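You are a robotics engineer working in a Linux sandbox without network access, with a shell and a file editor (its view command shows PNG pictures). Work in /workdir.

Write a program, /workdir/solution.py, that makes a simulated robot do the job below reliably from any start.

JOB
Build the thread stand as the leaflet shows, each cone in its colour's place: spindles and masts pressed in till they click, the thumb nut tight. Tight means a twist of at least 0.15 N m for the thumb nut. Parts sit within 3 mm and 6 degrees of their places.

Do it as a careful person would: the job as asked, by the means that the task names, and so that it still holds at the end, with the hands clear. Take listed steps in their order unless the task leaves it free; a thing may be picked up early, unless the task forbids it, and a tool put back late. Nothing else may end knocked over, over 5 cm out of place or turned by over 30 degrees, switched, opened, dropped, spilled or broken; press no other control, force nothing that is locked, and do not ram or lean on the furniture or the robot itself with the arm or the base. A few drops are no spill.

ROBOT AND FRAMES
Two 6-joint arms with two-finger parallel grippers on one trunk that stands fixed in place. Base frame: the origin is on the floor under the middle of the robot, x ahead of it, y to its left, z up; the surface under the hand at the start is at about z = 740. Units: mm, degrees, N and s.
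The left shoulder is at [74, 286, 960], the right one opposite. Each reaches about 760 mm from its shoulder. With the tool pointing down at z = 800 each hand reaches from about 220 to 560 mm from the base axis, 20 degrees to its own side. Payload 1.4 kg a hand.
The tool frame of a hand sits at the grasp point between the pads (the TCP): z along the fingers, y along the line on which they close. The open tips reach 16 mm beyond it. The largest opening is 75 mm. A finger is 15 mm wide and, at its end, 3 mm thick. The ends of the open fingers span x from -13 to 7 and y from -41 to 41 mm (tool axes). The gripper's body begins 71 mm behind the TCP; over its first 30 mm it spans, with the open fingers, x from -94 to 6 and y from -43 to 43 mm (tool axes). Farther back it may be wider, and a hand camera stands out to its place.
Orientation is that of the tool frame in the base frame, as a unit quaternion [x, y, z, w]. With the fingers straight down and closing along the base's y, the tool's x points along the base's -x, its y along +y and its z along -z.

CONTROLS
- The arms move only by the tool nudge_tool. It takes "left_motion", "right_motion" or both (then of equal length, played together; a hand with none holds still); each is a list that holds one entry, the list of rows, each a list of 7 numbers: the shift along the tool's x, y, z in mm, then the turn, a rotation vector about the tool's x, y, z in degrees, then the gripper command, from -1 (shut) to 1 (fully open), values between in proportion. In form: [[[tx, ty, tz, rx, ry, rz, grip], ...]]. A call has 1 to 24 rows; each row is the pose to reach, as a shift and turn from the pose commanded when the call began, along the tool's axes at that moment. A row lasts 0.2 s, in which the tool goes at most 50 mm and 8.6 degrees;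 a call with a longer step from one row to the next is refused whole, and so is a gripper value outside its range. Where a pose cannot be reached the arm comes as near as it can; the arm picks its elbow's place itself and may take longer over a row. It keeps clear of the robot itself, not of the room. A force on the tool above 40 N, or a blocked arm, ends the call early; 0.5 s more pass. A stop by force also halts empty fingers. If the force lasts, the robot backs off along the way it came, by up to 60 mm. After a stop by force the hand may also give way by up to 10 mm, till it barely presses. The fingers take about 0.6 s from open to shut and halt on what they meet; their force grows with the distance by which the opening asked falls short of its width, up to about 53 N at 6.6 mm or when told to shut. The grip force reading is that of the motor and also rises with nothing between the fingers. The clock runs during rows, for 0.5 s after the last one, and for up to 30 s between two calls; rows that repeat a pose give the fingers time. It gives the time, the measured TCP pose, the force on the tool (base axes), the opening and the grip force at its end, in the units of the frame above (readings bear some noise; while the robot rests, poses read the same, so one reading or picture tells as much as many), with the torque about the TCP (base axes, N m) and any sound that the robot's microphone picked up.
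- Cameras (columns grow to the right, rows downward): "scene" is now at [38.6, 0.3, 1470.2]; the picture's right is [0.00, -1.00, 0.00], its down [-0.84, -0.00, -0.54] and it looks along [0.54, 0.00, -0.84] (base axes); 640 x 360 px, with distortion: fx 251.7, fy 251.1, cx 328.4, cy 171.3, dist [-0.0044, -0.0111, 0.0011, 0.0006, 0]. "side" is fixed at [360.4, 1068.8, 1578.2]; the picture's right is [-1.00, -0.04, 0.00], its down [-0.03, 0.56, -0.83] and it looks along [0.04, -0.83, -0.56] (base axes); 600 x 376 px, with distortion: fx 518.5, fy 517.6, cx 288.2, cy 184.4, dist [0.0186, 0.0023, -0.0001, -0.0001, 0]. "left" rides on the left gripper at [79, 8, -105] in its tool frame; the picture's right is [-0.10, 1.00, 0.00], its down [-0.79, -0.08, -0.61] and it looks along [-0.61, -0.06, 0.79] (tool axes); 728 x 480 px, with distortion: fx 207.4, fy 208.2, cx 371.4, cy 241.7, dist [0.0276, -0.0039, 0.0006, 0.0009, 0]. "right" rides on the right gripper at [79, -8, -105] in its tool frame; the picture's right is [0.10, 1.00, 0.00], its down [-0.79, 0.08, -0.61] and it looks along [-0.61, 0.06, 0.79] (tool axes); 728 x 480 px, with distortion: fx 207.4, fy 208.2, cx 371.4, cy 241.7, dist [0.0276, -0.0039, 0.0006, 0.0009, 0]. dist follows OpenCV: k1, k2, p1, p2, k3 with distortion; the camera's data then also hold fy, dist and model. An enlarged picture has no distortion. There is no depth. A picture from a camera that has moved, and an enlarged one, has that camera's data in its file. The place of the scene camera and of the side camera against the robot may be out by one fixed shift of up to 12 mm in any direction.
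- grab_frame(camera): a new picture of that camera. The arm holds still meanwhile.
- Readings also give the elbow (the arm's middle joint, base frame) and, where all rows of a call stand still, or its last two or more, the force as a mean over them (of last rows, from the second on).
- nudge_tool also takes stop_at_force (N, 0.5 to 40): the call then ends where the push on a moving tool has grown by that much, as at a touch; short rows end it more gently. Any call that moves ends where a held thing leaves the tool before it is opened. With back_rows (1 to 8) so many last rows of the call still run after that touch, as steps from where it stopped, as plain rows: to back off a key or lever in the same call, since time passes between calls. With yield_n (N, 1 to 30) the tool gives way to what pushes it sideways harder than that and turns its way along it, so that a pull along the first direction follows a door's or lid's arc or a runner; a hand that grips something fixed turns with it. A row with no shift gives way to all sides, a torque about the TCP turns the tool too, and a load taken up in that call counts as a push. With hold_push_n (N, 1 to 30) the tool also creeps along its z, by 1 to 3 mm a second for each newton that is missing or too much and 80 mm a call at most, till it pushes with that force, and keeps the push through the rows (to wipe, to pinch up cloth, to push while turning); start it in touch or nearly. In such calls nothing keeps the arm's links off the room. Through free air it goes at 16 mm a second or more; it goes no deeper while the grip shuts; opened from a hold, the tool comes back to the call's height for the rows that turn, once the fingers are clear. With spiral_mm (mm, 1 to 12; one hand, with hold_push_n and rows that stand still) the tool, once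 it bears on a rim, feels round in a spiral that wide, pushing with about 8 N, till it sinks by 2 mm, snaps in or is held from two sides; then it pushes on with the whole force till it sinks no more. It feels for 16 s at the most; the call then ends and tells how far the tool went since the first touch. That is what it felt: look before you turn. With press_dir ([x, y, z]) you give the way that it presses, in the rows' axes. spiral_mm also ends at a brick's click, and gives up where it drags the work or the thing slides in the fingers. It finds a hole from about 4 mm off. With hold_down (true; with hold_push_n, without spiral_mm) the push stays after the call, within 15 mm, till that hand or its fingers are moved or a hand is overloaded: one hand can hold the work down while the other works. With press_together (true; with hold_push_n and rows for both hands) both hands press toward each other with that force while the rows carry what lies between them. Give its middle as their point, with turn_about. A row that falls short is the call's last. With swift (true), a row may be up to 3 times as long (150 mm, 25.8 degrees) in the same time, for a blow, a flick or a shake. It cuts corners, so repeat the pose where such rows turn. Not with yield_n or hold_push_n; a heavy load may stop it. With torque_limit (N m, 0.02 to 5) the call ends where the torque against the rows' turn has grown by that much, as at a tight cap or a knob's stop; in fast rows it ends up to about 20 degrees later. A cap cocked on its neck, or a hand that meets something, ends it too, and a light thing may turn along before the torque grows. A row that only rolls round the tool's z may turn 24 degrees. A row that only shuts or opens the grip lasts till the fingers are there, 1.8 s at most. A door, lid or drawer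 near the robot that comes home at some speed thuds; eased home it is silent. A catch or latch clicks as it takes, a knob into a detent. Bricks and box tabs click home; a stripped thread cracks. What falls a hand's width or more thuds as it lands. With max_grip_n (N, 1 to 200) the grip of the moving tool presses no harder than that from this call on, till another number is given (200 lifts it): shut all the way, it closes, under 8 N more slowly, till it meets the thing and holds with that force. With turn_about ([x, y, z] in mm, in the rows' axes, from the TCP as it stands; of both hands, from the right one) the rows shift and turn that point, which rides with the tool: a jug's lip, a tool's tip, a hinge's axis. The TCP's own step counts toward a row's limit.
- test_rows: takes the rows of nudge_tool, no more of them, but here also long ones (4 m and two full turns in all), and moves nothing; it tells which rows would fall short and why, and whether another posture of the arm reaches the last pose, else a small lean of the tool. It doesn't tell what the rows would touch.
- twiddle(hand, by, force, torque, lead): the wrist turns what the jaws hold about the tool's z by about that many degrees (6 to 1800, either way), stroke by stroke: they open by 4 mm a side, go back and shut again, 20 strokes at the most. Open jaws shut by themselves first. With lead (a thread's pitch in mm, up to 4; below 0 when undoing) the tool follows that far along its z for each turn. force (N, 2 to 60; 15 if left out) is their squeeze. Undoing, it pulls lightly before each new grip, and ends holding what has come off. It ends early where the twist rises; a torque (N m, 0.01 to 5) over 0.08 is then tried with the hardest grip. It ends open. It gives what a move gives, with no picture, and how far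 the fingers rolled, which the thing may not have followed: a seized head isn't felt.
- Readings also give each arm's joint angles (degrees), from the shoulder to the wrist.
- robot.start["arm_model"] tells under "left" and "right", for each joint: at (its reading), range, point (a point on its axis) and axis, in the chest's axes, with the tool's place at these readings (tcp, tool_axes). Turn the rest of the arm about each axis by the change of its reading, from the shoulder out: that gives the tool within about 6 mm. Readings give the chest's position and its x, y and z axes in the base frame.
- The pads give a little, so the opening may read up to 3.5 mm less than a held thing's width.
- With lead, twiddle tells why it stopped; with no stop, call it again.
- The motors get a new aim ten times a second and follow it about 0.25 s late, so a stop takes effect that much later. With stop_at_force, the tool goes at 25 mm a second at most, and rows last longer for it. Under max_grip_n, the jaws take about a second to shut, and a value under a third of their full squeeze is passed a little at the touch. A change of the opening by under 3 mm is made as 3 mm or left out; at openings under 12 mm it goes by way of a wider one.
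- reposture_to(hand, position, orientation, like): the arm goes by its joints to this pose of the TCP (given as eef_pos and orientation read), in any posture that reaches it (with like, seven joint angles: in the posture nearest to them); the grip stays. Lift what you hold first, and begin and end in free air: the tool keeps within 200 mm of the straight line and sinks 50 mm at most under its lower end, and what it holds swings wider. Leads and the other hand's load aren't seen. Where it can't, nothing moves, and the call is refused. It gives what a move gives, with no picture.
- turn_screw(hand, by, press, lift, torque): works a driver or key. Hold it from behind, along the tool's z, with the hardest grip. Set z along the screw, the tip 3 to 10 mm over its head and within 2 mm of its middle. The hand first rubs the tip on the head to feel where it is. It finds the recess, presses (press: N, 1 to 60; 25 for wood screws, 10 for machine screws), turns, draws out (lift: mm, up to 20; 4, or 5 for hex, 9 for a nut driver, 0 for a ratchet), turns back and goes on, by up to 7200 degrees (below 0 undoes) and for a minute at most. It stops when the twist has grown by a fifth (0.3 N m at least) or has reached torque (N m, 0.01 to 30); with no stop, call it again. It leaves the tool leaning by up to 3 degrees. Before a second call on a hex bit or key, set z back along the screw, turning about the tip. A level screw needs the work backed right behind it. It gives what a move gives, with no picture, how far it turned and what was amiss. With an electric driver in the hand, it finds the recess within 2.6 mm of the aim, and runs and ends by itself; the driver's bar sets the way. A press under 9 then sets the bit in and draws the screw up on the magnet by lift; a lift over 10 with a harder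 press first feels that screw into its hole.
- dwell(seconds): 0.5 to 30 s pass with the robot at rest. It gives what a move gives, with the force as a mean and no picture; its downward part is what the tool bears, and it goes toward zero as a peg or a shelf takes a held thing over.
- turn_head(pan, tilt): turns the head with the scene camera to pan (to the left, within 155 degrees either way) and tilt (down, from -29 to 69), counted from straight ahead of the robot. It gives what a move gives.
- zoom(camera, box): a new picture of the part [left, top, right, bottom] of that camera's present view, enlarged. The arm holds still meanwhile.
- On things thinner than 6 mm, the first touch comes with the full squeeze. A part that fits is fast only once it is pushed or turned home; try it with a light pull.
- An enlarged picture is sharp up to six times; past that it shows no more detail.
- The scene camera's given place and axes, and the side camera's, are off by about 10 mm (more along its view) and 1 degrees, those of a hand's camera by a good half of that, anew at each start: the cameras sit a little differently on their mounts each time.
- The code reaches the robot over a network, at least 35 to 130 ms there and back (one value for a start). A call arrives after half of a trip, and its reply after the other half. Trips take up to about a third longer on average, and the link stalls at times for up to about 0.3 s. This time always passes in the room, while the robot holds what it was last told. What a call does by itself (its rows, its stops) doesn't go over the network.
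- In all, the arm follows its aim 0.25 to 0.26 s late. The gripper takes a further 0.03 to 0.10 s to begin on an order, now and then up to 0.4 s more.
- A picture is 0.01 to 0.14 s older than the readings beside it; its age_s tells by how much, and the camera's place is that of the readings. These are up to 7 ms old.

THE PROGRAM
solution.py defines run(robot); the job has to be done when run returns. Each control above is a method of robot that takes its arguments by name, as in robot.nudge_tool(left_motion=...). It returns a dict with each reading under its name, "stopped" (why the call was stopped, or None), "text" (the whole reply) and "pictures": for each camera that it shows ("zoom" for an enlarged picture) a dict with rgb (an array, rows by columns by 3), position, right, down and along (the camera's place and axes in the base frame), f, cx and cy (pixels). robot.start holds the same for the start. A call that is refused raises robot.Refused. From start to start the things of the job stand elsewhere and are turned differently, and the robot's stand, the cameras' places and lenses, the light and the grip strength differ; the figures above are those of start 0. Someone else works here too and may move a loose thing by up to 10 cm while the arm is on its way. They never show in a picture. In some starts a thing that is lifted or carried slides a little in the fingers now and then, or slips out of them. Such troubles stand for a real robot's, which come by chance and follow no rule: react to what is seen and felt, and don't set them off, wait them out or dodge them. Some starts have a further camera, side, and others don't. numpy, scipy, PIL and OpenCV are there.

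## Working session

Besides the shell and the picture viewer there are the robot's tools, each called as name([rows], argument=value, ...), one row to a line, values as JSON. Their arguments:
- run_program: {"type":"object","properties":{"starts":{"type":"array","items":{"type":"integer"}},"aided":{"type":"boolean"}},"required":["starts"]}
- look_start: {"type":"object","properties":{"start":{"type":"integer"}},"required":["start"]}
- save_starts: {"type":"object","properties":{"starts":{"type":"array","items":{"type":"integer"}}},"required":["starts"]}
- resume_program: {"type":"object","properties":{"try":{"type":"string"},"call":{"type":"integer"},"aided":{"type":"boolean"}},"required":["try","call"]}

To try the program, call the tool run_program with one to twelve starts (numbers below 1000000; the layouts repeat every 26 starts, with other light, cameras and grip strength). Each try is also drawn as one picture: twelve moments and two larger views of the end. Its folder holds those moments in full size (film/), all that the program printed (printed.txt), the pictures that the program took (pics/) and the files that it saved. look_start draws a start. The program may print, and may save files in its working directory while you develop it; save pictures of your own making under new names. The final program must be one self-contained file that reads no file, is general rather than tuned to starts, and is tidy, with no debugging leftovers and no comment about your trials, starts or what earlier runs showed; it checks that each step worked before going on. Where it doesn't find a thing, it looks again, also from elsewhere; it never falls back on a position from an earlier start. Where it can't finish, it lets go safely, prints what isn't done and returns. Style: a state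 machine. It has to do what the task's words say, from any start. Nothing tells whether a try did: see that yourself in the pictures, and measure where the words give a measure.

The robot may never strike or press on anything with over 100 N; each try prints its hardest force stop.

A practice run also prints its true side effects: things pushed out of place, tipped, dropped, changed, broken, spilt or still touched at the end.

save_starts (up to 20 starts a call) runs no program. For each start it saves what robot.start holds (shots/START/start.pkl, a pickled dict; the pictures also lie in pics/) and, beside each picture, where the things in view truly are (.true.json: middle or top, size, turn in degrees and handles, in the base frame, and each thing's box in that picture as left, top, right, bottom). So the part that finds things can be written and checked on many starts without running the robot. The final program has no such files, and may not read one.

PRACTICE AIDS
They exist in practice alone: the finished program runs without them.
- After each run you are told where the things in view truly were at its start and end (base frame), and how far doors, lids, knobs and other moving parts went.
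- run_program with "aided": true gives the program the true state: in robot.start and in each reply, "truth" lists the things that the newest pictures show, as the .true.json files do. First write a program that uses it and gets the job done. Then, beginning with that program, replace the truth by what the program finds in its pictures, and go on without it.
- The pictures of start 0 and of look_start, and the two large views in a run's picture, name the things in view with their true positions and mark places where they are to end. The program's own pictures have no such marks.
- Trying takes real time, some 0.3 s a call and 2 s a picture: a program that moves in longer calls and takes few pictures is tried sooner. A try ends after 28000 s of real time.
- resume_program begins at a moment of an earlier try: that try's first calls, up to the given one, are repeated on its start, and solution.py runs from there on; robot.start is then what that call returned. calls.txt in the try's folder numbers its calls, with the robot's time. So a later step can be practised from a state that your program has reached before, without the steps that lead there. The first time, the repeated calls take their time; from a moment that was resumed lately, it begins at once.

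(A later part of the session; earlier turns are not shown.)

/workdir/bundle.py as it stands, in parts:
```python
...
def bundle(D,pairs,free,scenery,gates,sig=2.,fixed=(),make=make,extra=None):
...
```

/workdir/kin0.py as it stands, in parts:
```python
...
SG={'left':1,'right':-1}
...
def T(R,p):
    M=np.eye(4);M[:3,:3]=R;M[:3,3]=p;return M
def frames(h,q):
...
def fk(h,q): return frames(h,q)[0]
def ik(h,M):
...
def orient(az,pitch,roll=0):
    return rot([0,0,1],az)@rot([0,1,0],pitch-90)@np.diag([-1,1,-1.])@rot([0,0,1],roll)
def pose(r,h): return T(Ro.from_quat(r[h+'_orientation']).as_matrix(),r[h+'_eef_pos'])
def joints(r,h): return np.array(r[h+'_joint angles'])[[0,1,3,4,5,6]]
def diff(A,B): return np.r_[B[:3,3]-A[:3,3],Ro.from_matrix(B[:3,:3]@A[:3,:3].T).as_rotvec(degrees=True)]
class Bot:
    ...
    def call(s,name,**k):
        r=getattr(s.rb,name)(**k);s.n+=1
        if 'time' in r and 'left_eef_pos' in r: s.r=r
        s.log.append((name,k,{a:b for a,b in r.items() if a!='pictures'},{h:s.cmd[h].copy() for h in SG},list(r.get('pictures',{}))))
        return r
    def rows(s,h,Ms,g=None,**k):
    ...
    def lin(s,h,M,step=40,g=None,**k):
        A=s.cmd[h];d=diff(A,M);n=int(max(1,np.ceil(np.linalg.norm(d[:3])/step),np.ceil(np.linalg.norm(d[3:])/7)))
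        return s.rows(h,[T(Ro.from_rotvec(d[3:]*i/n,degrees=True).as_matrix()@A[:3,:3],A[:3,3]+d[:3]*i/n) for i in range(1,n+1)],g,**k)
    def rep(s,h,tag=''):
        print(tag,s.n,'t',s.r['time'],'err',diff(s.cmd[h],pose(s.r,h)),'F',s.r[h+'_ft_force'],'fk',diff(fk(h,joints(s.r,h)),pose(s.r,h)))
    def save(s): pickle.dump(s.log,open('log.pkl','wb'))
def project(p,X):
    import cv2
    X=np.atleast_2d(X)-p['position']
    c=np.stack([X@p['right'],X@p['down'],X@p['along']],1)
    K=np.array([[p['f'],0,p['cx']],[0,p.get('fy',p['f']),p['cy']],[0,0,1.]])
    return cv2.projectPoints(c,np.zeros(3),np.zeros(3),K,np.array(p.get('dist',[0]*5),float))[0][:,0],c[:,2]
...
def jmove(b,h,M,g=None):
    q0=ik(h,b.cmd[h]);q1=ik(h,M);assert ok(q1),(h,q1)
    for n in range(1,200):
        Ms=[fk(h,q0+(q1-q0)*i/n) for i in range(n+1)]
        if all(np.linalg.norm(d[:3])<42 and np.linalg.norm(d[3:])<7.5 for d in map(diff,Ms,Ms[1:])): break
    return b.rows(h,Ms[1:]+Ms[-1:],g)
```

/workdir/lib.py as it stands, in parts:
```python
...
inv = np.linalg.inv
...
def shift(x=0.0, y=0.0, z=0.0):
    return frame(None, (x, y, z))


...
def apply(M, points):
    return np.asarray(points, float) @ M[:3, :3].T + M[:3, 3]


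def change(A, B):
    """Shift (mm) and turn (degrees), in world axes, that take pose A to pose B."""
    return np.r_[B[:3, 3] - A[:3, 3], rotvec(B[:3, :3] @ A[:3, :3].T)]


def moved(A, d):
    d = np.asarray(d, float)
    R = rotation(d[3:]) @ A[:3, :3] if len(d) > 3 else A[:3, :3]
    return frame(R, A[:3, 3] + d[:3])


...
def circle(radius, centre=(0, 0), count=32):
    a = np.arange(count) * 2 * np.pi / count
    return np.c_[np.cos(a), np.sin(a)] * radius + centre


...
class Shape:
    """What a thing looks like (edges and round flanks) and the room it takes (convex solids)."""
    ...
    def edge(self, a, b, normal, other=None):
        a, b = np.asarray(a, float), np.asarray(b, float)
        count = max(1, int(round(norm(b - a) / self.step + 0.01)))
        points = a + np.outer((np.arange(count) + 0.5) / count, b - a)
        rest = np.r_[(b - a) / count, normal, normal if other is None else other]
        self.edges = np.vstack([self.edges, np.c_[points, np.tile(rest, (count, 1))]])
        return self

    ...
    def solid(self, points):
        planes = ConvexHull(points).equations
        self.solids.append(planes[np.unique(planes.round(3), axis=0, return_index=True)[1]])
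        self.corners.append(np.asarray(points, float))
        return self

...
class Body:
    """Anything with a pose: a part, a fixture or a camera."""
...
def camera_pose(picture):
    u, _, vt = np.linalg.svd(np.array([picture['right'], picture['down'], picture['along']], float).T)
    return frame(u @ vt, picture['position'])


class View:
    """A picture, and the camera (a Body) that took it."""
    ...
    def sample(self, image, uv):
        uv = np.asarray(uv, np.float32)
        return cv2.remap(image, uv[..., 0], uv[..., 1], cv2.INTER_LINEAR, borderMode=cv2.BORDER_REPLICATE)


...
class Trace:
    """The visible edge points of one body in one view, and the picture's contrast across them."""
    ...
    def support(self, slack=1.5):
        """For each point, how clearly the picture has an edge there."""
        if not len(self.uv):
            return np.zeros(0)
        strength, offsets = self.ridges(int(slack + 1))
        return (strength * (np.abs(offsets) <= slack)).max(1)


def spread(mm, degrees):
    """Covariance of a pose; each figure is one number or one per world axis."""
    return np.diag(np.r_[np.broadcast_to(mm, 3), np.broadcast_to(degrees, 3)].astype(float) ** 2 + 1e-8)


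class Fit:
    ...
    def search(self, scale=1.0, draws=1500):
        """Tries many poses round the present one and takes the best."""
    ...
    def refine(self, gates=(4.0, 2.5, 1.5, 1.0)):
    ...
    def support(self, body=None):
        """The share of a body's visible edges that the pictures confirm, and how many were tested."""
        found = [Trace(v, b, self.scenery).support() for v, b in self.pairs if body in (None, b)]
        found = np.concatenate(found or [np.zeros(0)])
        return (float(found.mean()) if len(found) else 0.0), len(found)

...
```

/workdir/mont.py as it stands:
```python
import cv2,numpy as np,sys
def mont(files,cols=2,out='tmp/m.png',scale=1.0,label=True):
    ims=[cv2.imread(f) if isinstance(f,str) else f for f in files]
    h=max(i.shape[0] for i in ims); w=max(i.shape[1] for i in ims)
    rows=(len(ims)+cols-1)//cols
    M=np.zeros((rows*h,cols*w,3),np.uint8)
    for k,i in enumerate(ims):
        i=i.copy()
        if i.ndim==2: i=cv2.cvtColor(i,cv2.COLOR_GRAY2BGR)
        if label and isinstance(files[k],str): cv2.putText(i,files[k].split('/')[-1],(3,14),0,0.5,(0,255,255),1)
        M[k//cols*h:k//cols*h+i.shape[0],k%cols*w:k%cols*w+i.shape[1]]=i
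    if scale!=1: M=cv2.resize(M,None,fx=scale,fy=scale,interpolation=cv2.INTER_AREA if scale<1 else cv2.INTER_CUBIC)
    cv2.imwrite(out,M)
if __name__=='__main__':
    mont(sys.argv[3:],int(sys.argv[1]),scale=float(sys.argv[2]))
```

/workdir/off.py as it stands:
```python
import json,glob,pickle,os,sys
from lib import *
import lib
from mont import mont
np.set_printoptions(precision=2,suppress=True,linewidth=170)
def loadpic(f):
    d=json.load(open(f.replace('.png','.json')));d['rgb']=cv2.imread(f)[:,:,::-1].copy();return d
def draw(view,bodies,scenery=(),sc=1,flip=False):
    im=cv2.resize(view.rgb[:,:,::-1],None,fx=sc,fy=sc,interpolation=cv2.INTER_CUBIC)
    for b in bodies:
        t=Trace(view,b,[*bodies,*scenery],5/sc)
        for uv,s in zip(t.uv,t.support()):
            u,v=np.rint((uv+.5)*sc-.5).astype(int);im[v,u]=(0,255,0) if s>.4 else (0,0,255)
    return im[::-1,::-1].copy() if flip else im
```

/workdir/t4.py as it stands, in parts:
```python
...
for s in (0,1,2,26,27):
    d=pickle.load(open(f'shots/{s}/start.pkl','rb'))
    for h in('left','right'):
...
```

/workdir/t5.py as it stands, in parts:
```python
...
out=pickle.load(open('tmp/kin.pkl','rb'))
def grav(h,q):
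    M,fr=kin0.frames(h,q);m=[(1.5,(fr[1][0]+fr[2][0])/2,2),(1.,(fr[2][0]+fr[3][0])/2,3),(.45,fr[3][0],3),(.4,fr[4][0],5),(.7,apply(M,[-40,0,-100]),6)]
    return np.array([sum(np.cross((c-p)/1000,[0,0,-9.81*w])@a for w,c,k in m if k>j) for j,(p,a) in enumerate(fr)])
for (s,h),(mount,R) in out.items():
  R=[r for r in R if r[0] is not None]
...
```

View /workdir/tmp/m.png

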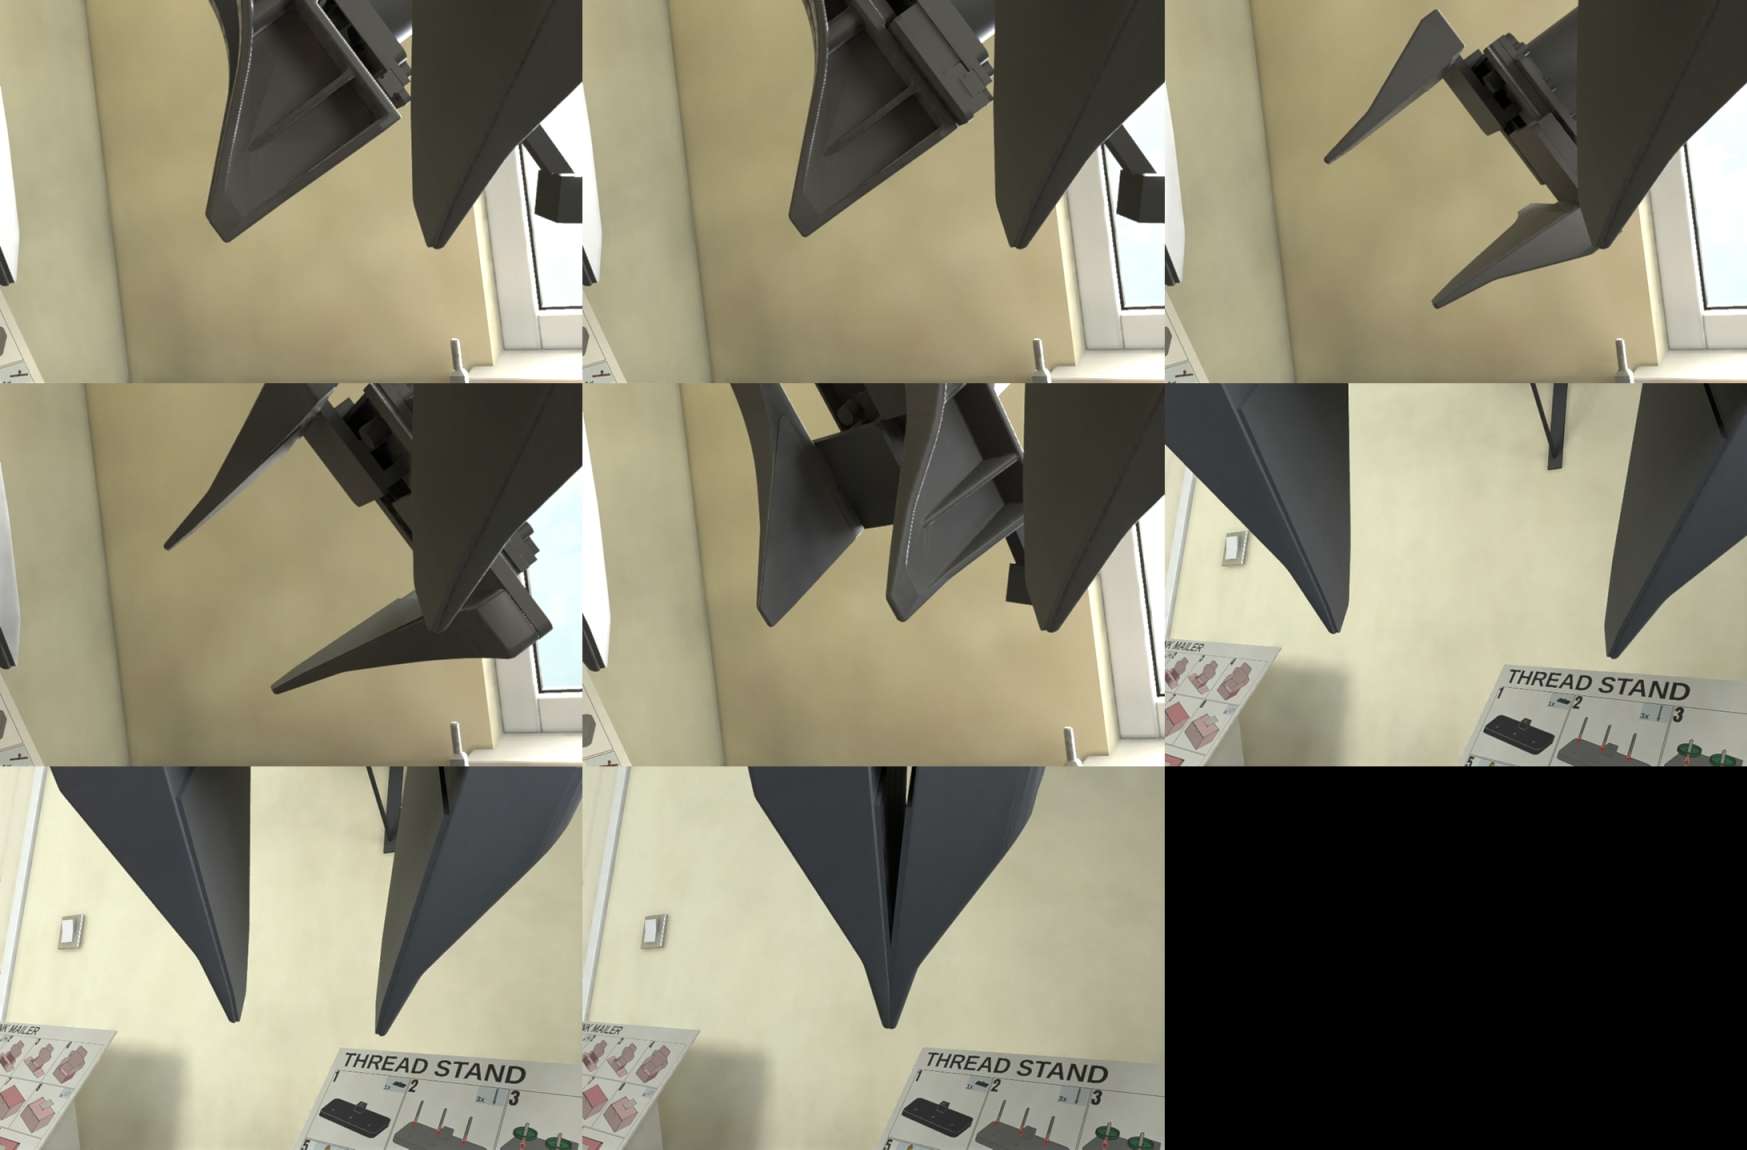

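```bash
cd /workdir
cat > t6.py <<'E'
from off import *
import kin0
exec(open('t5.py').read().split('for (s,h)')[0])
X={}
for h in('left','right'):
    mount,R=out[1,h];R=[r for r in R if r[0] is not None];G=[grav(h,r[0]) for r in R]
    def tool(x,q,g,h=h): return moved(shift(60,300*kin0.SG[h],960),x[12:18])@shift(-60,-300*kin0.SG[h],-960)@kin0.fk(h,q+x[:6]+x[18:24]*g)
    pr=np.r_[[2]*6,[4]*3,[.6]*3,[3,3,.5],[1]*3,[.3]*6]
    W=[np.linalg.cholesky(inv(r[3]+spread(.3,.1))).T for r in R]
    f=lambda x:np.r_[np.concatenate([W[k]@change(tool(x,R[k][0],G[k])@mount@moved(np.eye(4),x[6:12]),R[k][2]) for k in range(len(R))]),x/pr]
    X[h]=(least_squares(f,np.zeros(24),loss='soft_l1').x,mount,tool)
def poses(h,p):
    x,mount,tool=X[h];q=kin0.ik(h,camera_pose(p)@inv(mount));M=tool(x,q,grav(h,q));return M,M@mount@moved(np.eye(4),x[6:12])
P='runs/008_start1/pics/'
ims=[]
def ortho(v,M,plane,val,r0,r1,k=4):
    a,b=np.meshgrid(np.arange(r0[0],r0[1],1/k),np.arange(r1[0],r1[1],1/k));c=np.full_like(a,val)
    pts=np.stack([a,c,b] if plane=='y' else [c,a,b],-1)
    im=v.sample(v.rgb[:,:,::-1].copy(),v.project(apply(M,pts))[0]);im=(255*(im/255.)**.6).astype(np.uint8)
    for x in range(r0[0],r0[1],10): cv2.line(im,((x-r0[0])*k,0),((x-r0[0])*k,2000),(0,0,255) if x==0 else (255,200,0),1);cv2.putText(im,str(x),((x-r0[0])*k,10),0,.35,(0,0,0))
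    for x in range(r1[0],r1[1],10): cv2.line(im,(0,(x-r1[0])*k),(2000,(x-r1[0])*k),(0,0,255) if x==0 else (255,200,0),1);cv2.putText(im,str(x),(0,(x-r1[0])*k),0,.35,(0,0,0))
    return im
for l,r,pl,val in[(171,172,'y',-37.5),(144,145,'y',0),(150,151,'x',0),(165,166,'x',0)]:
    p=loadpic(P+f'{l}_zoom.png');v=View(p,Body('e',poses('left',p)[1]));M,C=poses('right',loadpic(P+f'{r}_right.png'))
    print(apply(inv(M),v.eye.at),(inv(M)@C)[:3,3])
    ims.append(ortho(v,M,pl,val,(-90,50) if pl=='y' else (-70,70),(-110,30)))
mont(ims,2)
pickle.dump(inv(M)@C,open('tmp/mount1r.pkl','wb'))
E
python3 t6.py
```

```text
[-132.84  249.06  196.98] [  80.48   -6.07 -103.87]
[-19.78 344.29  13.66] [  80.48   -6.07 -103.87]
[341.44  21.19  13.1 ] [  80.48   -6.07 -103.87]
[-345.98  -21.98   13.86] [  80.48   -6.07 -103.87]
```

View /workdir/tmp/m.png

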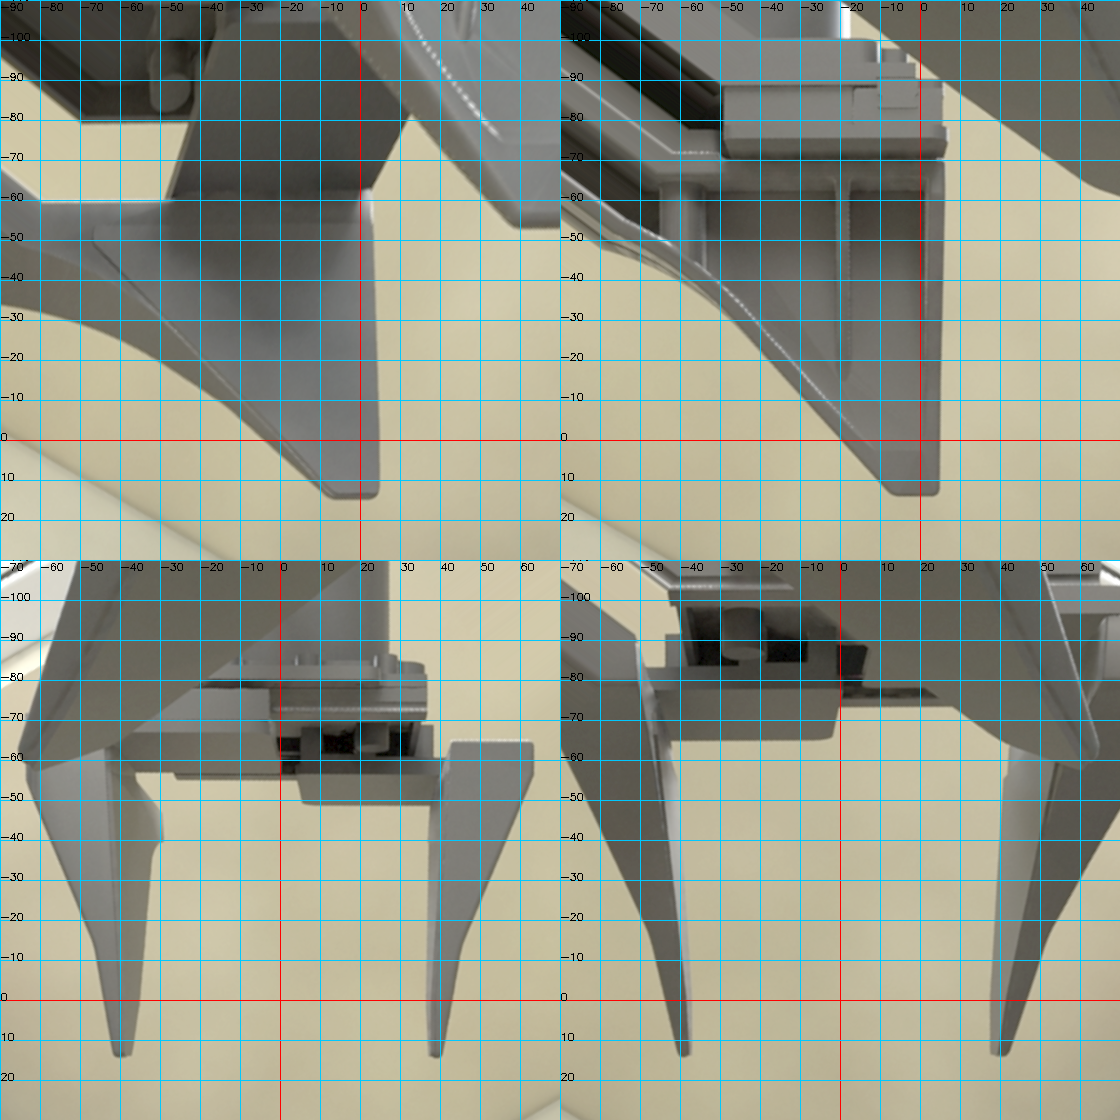

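```bash
cd /workdir; cat > t7.py <<'E'
from bundle import *
import kin0
F=dict(bx=-5.5,bt=0.,cx=-42.,ct=1.5,at=3.,fx=6.,ft=7.,fz=-13.,gx=5.,gt=22.,ax=6.3,az=15.6)
def mk(F):
    d=type('d',(),F);S={}
    for s in(-1,1):
        P=lambda x,t,z:np.array([x,s*t,z])
        sh=Shape();n=np.array([1.,0,0])
        sh.edge(P(d.bx,d.bt,15),P(d.cx,d.ct,-25),n).edge(P(d.ax,d.at,14.5),P(d.fx,d.ft,d.fz),n).edge(P(d.fx,d.ft,d.fz),P(d.gx,d.gt,-50),n).edge(P(d.ax-1,.3,d.az),P(d.ax-1,2.5,d.az),n)
        sh.solid(np.array([P(0,2,0),P(0,3,0),P(1,2,0),P(0,2,1)]));S['f%d'%s]=sh
    return S
lib.SHAPES.update(mk(F))
P='runs/008_start1/pics/'
e=Body('eye',pickle.load(open('tmp/mount1r.pkl','rb')));e.pose[:3,3]+=[1.5,0,1.5]
pairs=[];free={e:spread(2,.2)};VV=[]
for i,g in[(133,75),(140,37.5),(146,0)]:
    v=View(loadpic(P+f'{i}_zoom.png'),e);B=[Body('f%d'%s,shift(0,s*g/2,0)) for s in(-1,1)];pairs+=[(v,b) for b in B];VV.append((v,B))
Fit(pairs,free).search().refine()
bundle(F,pairs,free,[],(6,4,3,2,1.5,1),make=mk,fixed=('ax','az'),sig=1.5);print(e.at)
mont([draw(v,B) for v,B in VV],3,scale=.8)
for s in range(8):
    d=pickle.load(open(f'shots/{s}/start.pkl','rb'))
    for h in('left','right'):
        p=d['pictures'][h];e=Body('eye',inv(kin0.pose(d,h))@camera_pose(p));v=View(p,e);B=[Body('f%d'%k,shift(0,k*37.5,0),mk(F)['f%d'%k]) for k in(-1,1)];M=e.pose.copy()
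        f=Fit([(v,b) for b in B],{e:spread(4,.4)}).search();f=Fit([(v,b) for b in B],{e:spread(4,.4)}).refine();print(s,h,change(M,e.pose),e.at,f.support())
E
python3 t7.py
```

```text
bx=-7.91(0.61) bt=-0.29(0.08) cx=-44.62(0.62) ct=1.75(0.07) at=1.57(0.08) fx=6.68(0.26) ft=6.43(0.09) fz=-13.54(0.44) gx=10.15(0.32) gt=19.67(0.17)
[  80.85   -5.36 -101.45]
0 left [-4.4  -3.11  7.41 -0.47 -0.66 -0.06] [ 74.75   3.85 -97.41] (0.8633779883384705, 88)
0 right [-8.41  1.    8.03  0.58 -0.64  0.3 ] [ 71.81  -5.28 -96.57] (0.9304802417755127, 89)
1 left [ 1.04  0.7   2.62 -0.3  -0.42  0.17] [  80.7     9.12 -102.5 ] (0.8692812919616699, 80)
1 right [ 5.79  2.9   6.1   0.34 -0.91 -0.07] [ 83.06  -5.12 -98.86] (0.9101625084877014, 83)
2 left [-0.24 -3.78  0.99 -0.12 -1.15  0.12] [  78.95    3.39 -104.07] (0.9490697979927063, 80)
2 right [-2.91 -2.18  3.3  -0.3  -0.74  0.22] [  77.17   -8.41 -101.68] (0.8824501037597656, 82)
3 left [ 1.45 -1.34 -1.45 -0.3  -1.34 -0.49] [  80.24    7.07 -106.38] (0.8746238350868225, 78)
3 right [-1.44  6.03  6.44  0.2  -0.63 -0.57] [ 77.33  -4.01 -98.46] (0.8789609670639038, 86)
4 left [-9.17 -2.03  7.78  0.02 -0.79 -0.11] [ 69.42   5.1  -97.03] (0.8617134094238281, 90)
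4 right [-5.85 -6.55 10.66 -0.1   0.05 -0.15] [ 75.41 -14.35 -93.95] (0.8431310653686523, 90)
5 left [ 6.65  2.01 -2.31 -0.79 -0.53 -0.21] [  84.71    9.68 -107.47] (0.8251349329948425, 76)
5 right [-0.61 -2.65  5.82  0.67 -0.41 -0.26] [ 80.56 -11.27 -99.2 ] (0.9008237719535828, 83)
6 left [ 8.83 -1.5   0.61 -0.79 -0.73  0.07] [  88.61    5.92 -104.47] (0.9287737607955933, 77)
6 right [-7.99  4.47  7.64  0.06 -0.74 -0.16] [ 70.12  -1.51 -97.33] (0.8748210072517395, 89)
7 left [ 7.49  1.96  3.96 -0.52 -0.65 -0.43] [  86.48   10.17 -101.26] (0.8846521377563477, 80)
7 right [-0.88 -1.84  0.53  0.52  0.21  0.03] [  78.19  -10.86 -104.33] (0.8839842081069946, 81)
```

View /workdir/tmp/m.png

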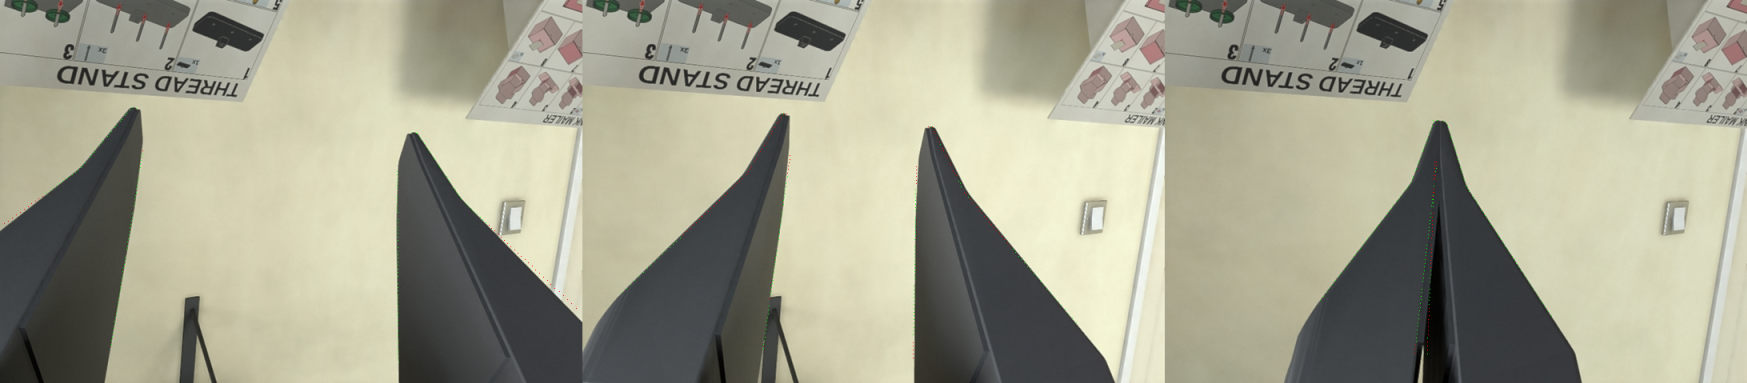

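```bash
cd /workdir; cat > t8.py <<'E'
exec(open('t7.py').read().split('lib.SHAPES')[0])
F.update(bx=-7,bt=0,cx=-44,ct=2,at=2,ft=6.5,gt=21,gx=6)
pairs=[];free={};E=[]
for s in range(40):
    d=pickle.load(open(f'shots/{s}/start.pkl','rb'))
    for h in('left','right'):
        p=d['pictures'][h];e=Body('eye',inv(kin0.pose(d,h))@camera_pose(p));v=View(p,e);B=[Body('f%d'%k,shift(0,k*37.5,0),mk(F)['f%d'%k]) for k in(-1,1)];e.read=e.pose.copy();E.append((e,v,B,h))
for e,v,B,h in E: Fit([(v,b) for b in B],{e:spread(4,.4)}).search().refine()
import bundle as bm
class F2(Fit):
    def __init__(s,pairs,free,sc):
        Fit.__init__(s,pairs,free,sc);s.start=[m.read for m in s.movers]
    def traces(s,spacing=5.): return [t for t in (Trace(v,b,[],3) for v,b in s.pairs) if len(t.uv)]
bm.Fit=F2
bundle(F,[(v,b) for e,v,B,h in E for b in B],{e:spread(4,.4) for e,*_ in E},[],(2,1.5,1,1,.7,.7),make=mk,fixed=('ax','az'),sig=3)
for hh in('left','right'):
    A=np.array([change(e.read,e.pose) for e,v,B,h in E if h==hh]);print(A.mean(0),A.std(0))
for k in (2,3,10,11,28,29): print(k//2,E[k][3],change(E[k][0].read,E[k][0].pose)[:3]@E[k][0].read[:3,:3],change(E[k][0].read,E[k][0].pose)[3:]@E[k][0].read[:3,:3])
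E
python3 t8.py
```

```text
bx=-4.33(0.95) bt=-0.43(0.24) cx=-40.52(0.98) ct=1.38(0.25) at=2.09(0.15) fx=6.54(0.40) ft=6.82(0.29) fz=-12.81(0.56) gx=6.04(0.53) gt=23.12(0.62)
[-0.2   0.12 -0.14 -0.05 -0.04  0.  ] [5.3  3.3  5.75 0.23 0.2  0.17]
[-1.02 -0.74  0.58  0.09  0.02 -0.02] [5.24 3.68 5.03 0.3  0.3  0.16]
1 left [ 0.88 -0.37 -1.35] [ 0.16 -0.04 -0.01]
1 right [ 2.53 -5.88 -1.34] [-0.19  0.13 -0.21]
5 left [ 2.96 -2.07 -8.42] [0.08 0.13 0.2 ]
5 right [-2.48 -1.74  2.04] [-0.04 -0.39 -0.28]
14 left [ 9.75 -4.05  1.69] [ 0.04  0.26 -0.31]
14 right [-2.48  0.05  7.2 ] [-0.05 -0.1  -0.18]
```

```bash
cd /workdir
cat > solution.py <<'E'
import sys,os,time
sys.path.insert(0,'/workdir')
from kin0 import *
def run(robot):
    b=Bot(robot)
    for h in SG:
        M=b.cmd[h].copy();M[2,3]=1010;b.lin(h,M)
    h='right'
    jmove(b,'left',T(orient(35,70),(330,500,1030)))
    M=T(orient(25,48),(550,-60,950));q0=ik(h,M)
    r=b.call('reposture_to',hand=h,position=list(M[:3,3]),orientation=list(Ro.from_matrix(M[:3,:3]).as_quat()));b.cmd[h]=M;b.rep(h)
    q=q0.copy()
    for d in [.1]*14+[-.1]*22+[.3]*6+[-.3]*6+[1,-1,1,-1,2,-2]:
        q=q+d*np.array([1,1,-1,2,2,2]);b.rows(h,[fk(h,q)])
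    b.call('dwell',seconds=2)
    b.save()
E
```

```text
(no output)
```

run_program(starts=[1], aided=true)

```text
start 1: the program ran to its end; ended at 51 s after 59 calls; force stops 0; side effects: none; picture: runs/009_start1/film.png
truly, at the start (base frame, mm): cone dish middle [503.0, 395.0, 754.0], turned 61.0 degrees; cone holder middle [514.0, 306.0, 771.0], turned -113.0 degrees; navy thread cone middle [676.0, 207.0, 801.0], turned 72.0 degrees; cone dish middle [712.0, 342.0, 751.0], turned -7.0 degrees; cone holder middle [410.0, 318.0, 771.0], turned -15.0 degrees; pink thread cone middle [411.0, 186.0, 801.0], turned -107.0 degrees; cone dish middle [450.0, -99.0, 754.0], turned 82.0 degrees; cone holder middle [420.0, 400.0, 771.0], turned 134.0 degrees; yellow thread cone middle [597.0, 459.0, 792.0], turned -64.0 degrees; thread guide middle [630.0, -341.0, 757.0], turned -91.0 degrees; spacer collar middle [430.0, -365.0, 761.0], turned -90.0 degrees; spindle middle [430.0, -190.0, 802.0], turned -90.0 degrees; spindle middle [430.0, -245.0, 802.0], turned -90.0 degrees; spindle middle [430.0, -300.0, 802.0], turned -90.0 degrees; black mast middle [505.0, -200.0, 818.0], turned -90.0 degrees; silver mast middle [505.0, -275.0, 826.0], turned -90.0 degrees
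truly, at the end (base frame, mm): cone dish middle [503.0, 395.0, 754.0], turned 61.0 degrees; cone holder middle [514.0, 306.0, 771.0], turned -113.0 degrees; navy thread cone middle [676.0, 207.0, 801.0], turned 72.0 degrees; cone dish middle [712.0, 342.0, 751.0], turned -7.0 degrees; cone holder middle [410.0, 318.0, 771.0], turned -15.0 degrees; pink thread cone middle [411.0, 186.0, 801.0], turned -107.0 degrees; cone dish middle [450.0, -99.0, 754.0], turned 82.0 degrees; cone holder middle [420.0, 400.0, 771.0], turned 134.0 degrees; yellow thread cone middle [597.0, 459.0, 792.0], turned -64.0 degrees; thread guide middle [630.0, -341.0, 757.0], turned -91.0 degrees; spacer collar middle [430.0, -365.0, 761.0], turned -90.0 degrees; spindle middle [430.0, -190.0, 802.0], turned -90.0 degrees; spindle middle [430.0, -245.0, 802.0], turned -90.0 degrees; spindle middle [430.0, -300.0, 802.0], turned -90.0 degrees; black mast middle [505.0, -200.0, 818.0], turned -90.0 degrees; silver mast middle [505.0, -275.0, 826.0], turned -90.0 degrees
 4 t 5.2 err [-1.6   2.6   1.6   0.24 -0.35  0.06] F [-4.5, -2.6, -0.1] fk [ 0.36  0.1   0.62 -0.02 -0.13 -0.05]
```

```bash
cd /workdir; cat > plot.py <<'E'
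import cv2,numpy as np
def plot(series,w=420,h=260,title=''):
    im=np.full((h,w,3),255,np.uint8);a=np.concatenate([np.ravel(s) for s in series]);lo,hi=a.min(),a.max()+1e-9
    for s,c in zip(series,[(255,0,0),(0,0,255),(0,160,0),(0,0,0),(200,0,200),(0,160,200)]):
        P=np.c_[np.linspace(5,w-5,len(s)),h-15-(np.array(s)-lo)/(hi-lo)*(h-35)].astype(np.int32);cv2.polylines(im,[P],False,c,1,cv2.LINE_AA)
        for p in P: cv2.circle(im,tuple(map(int,p)),1,c,-1)
    cv2.putText(im,f'{title} [{lo:.2f},{hi:.2f}]',(5,14),0,.45,(0,0,0));return im
E
cat > t9.py <<'E'
from kin0 import *
from plot import *
from mont import mont
from scipy.optimize import least_squares
import glob
L=pickle.load(open(sorted(glob.glob('runs/*/log.pkl'))[-1],'rb'));h='right'
def est(r):
    q=joints(r,h);M=pose(r,h)
    f=lambda x:np.r_[(x-q)/.03,diff(fk(h,x),M)/[.1,.1,.1,.04,.04,.04],(frames(h,x)[1][2][0]-r[h+'_elbow'])/.1]
    s=least_squares(f,q);return s.x,s.cost
E_=[est(l[2]) for l in L[4:]];Q=np.array([e[0] for e in E_]);C=np.array([ik(h,l[3][h]) for l in L[4:]]);print(np.mean([e[1] for e in E_]))
mont([plot([C[:,j],Q[:,j]],title=f'j{j+1}') for j in range(6)]+[plot([C[:,j]-Q[:,j]],title=f'err{j+1}') for j in range(6)],3)
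E
python3 t9.py
```

```text
13.614226013811722
```

View /workdir/tmp/m.png

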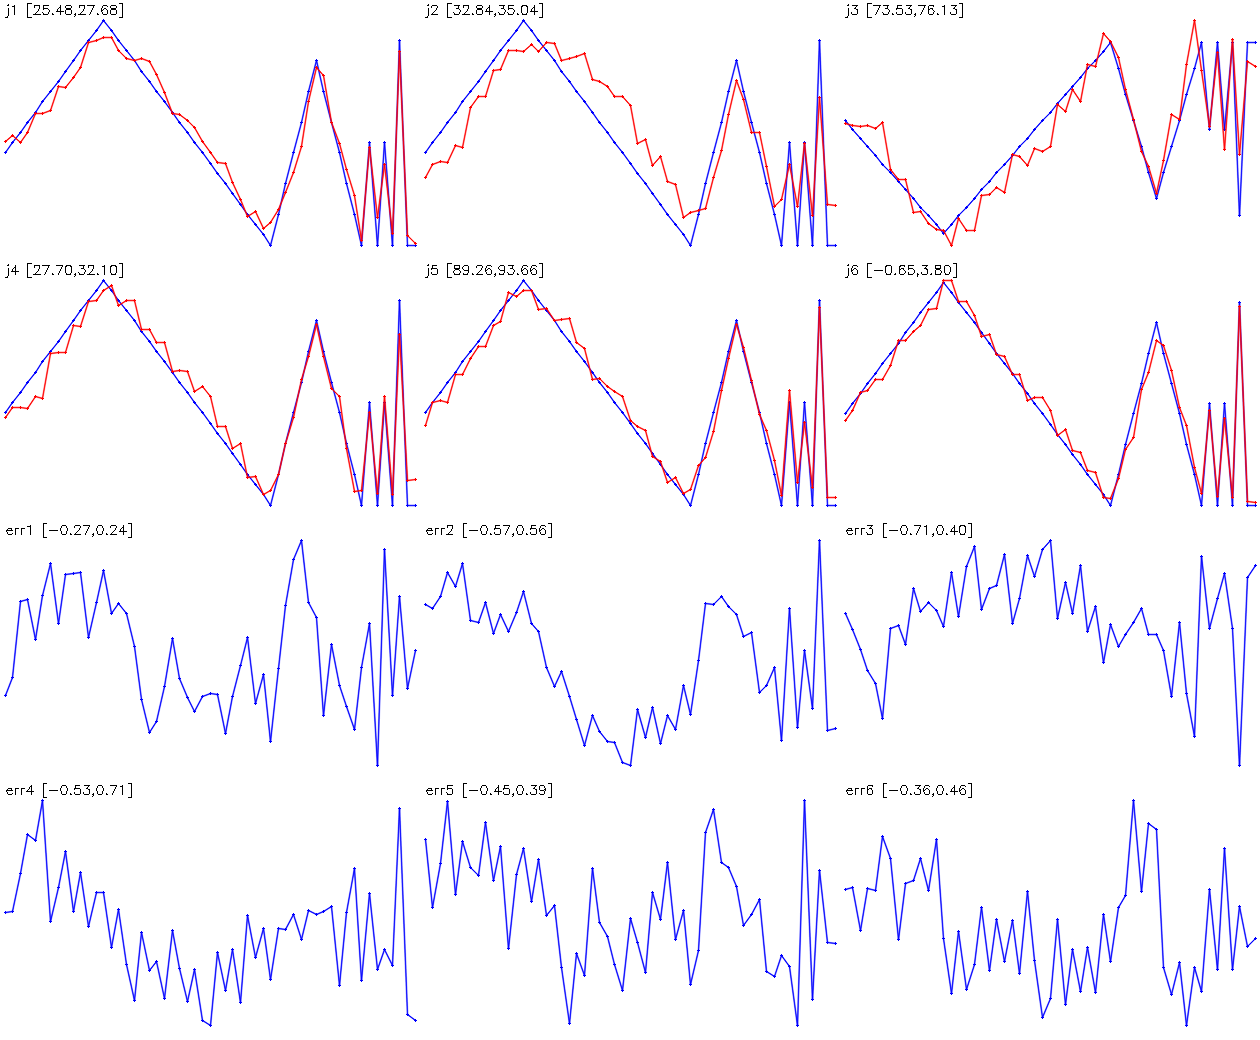

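```bash
cd /workdir && ls && wc -l src/*.py *.py
```

```text
__pycache__
build.py
bundle.py
dims.py
geo.py
kin0.py
lib.py
mont.py
off.py
pics
plot.py
runs
shots
solution.py
src
start0
t1.py
t2.py
t3.py
t4.py
t5.py
t6.py
t7.py
t8.py
t9.py
tmp
truth.py
   13 src/00_head.py
   77 src/10_math.py
  110 src/20_shape.py
   24 src/25_parts.py
  229 src/30_vision.py
   11 build.py
   33 bundle.py
   31 dims.py
   19 geo.py
   84 kin0.py
  461 lib.py
   15 mont.py
   14 off.py
    7 plot.py
   16 solution.py
   12 t1.py
    5 t2.py
   25 t3.py
   31 t4.py
   20 t5.py
   28 t6.py
   25 t7.py
   18 t8.py
   12 t9.py
   13 truth.py
 1333 total
```

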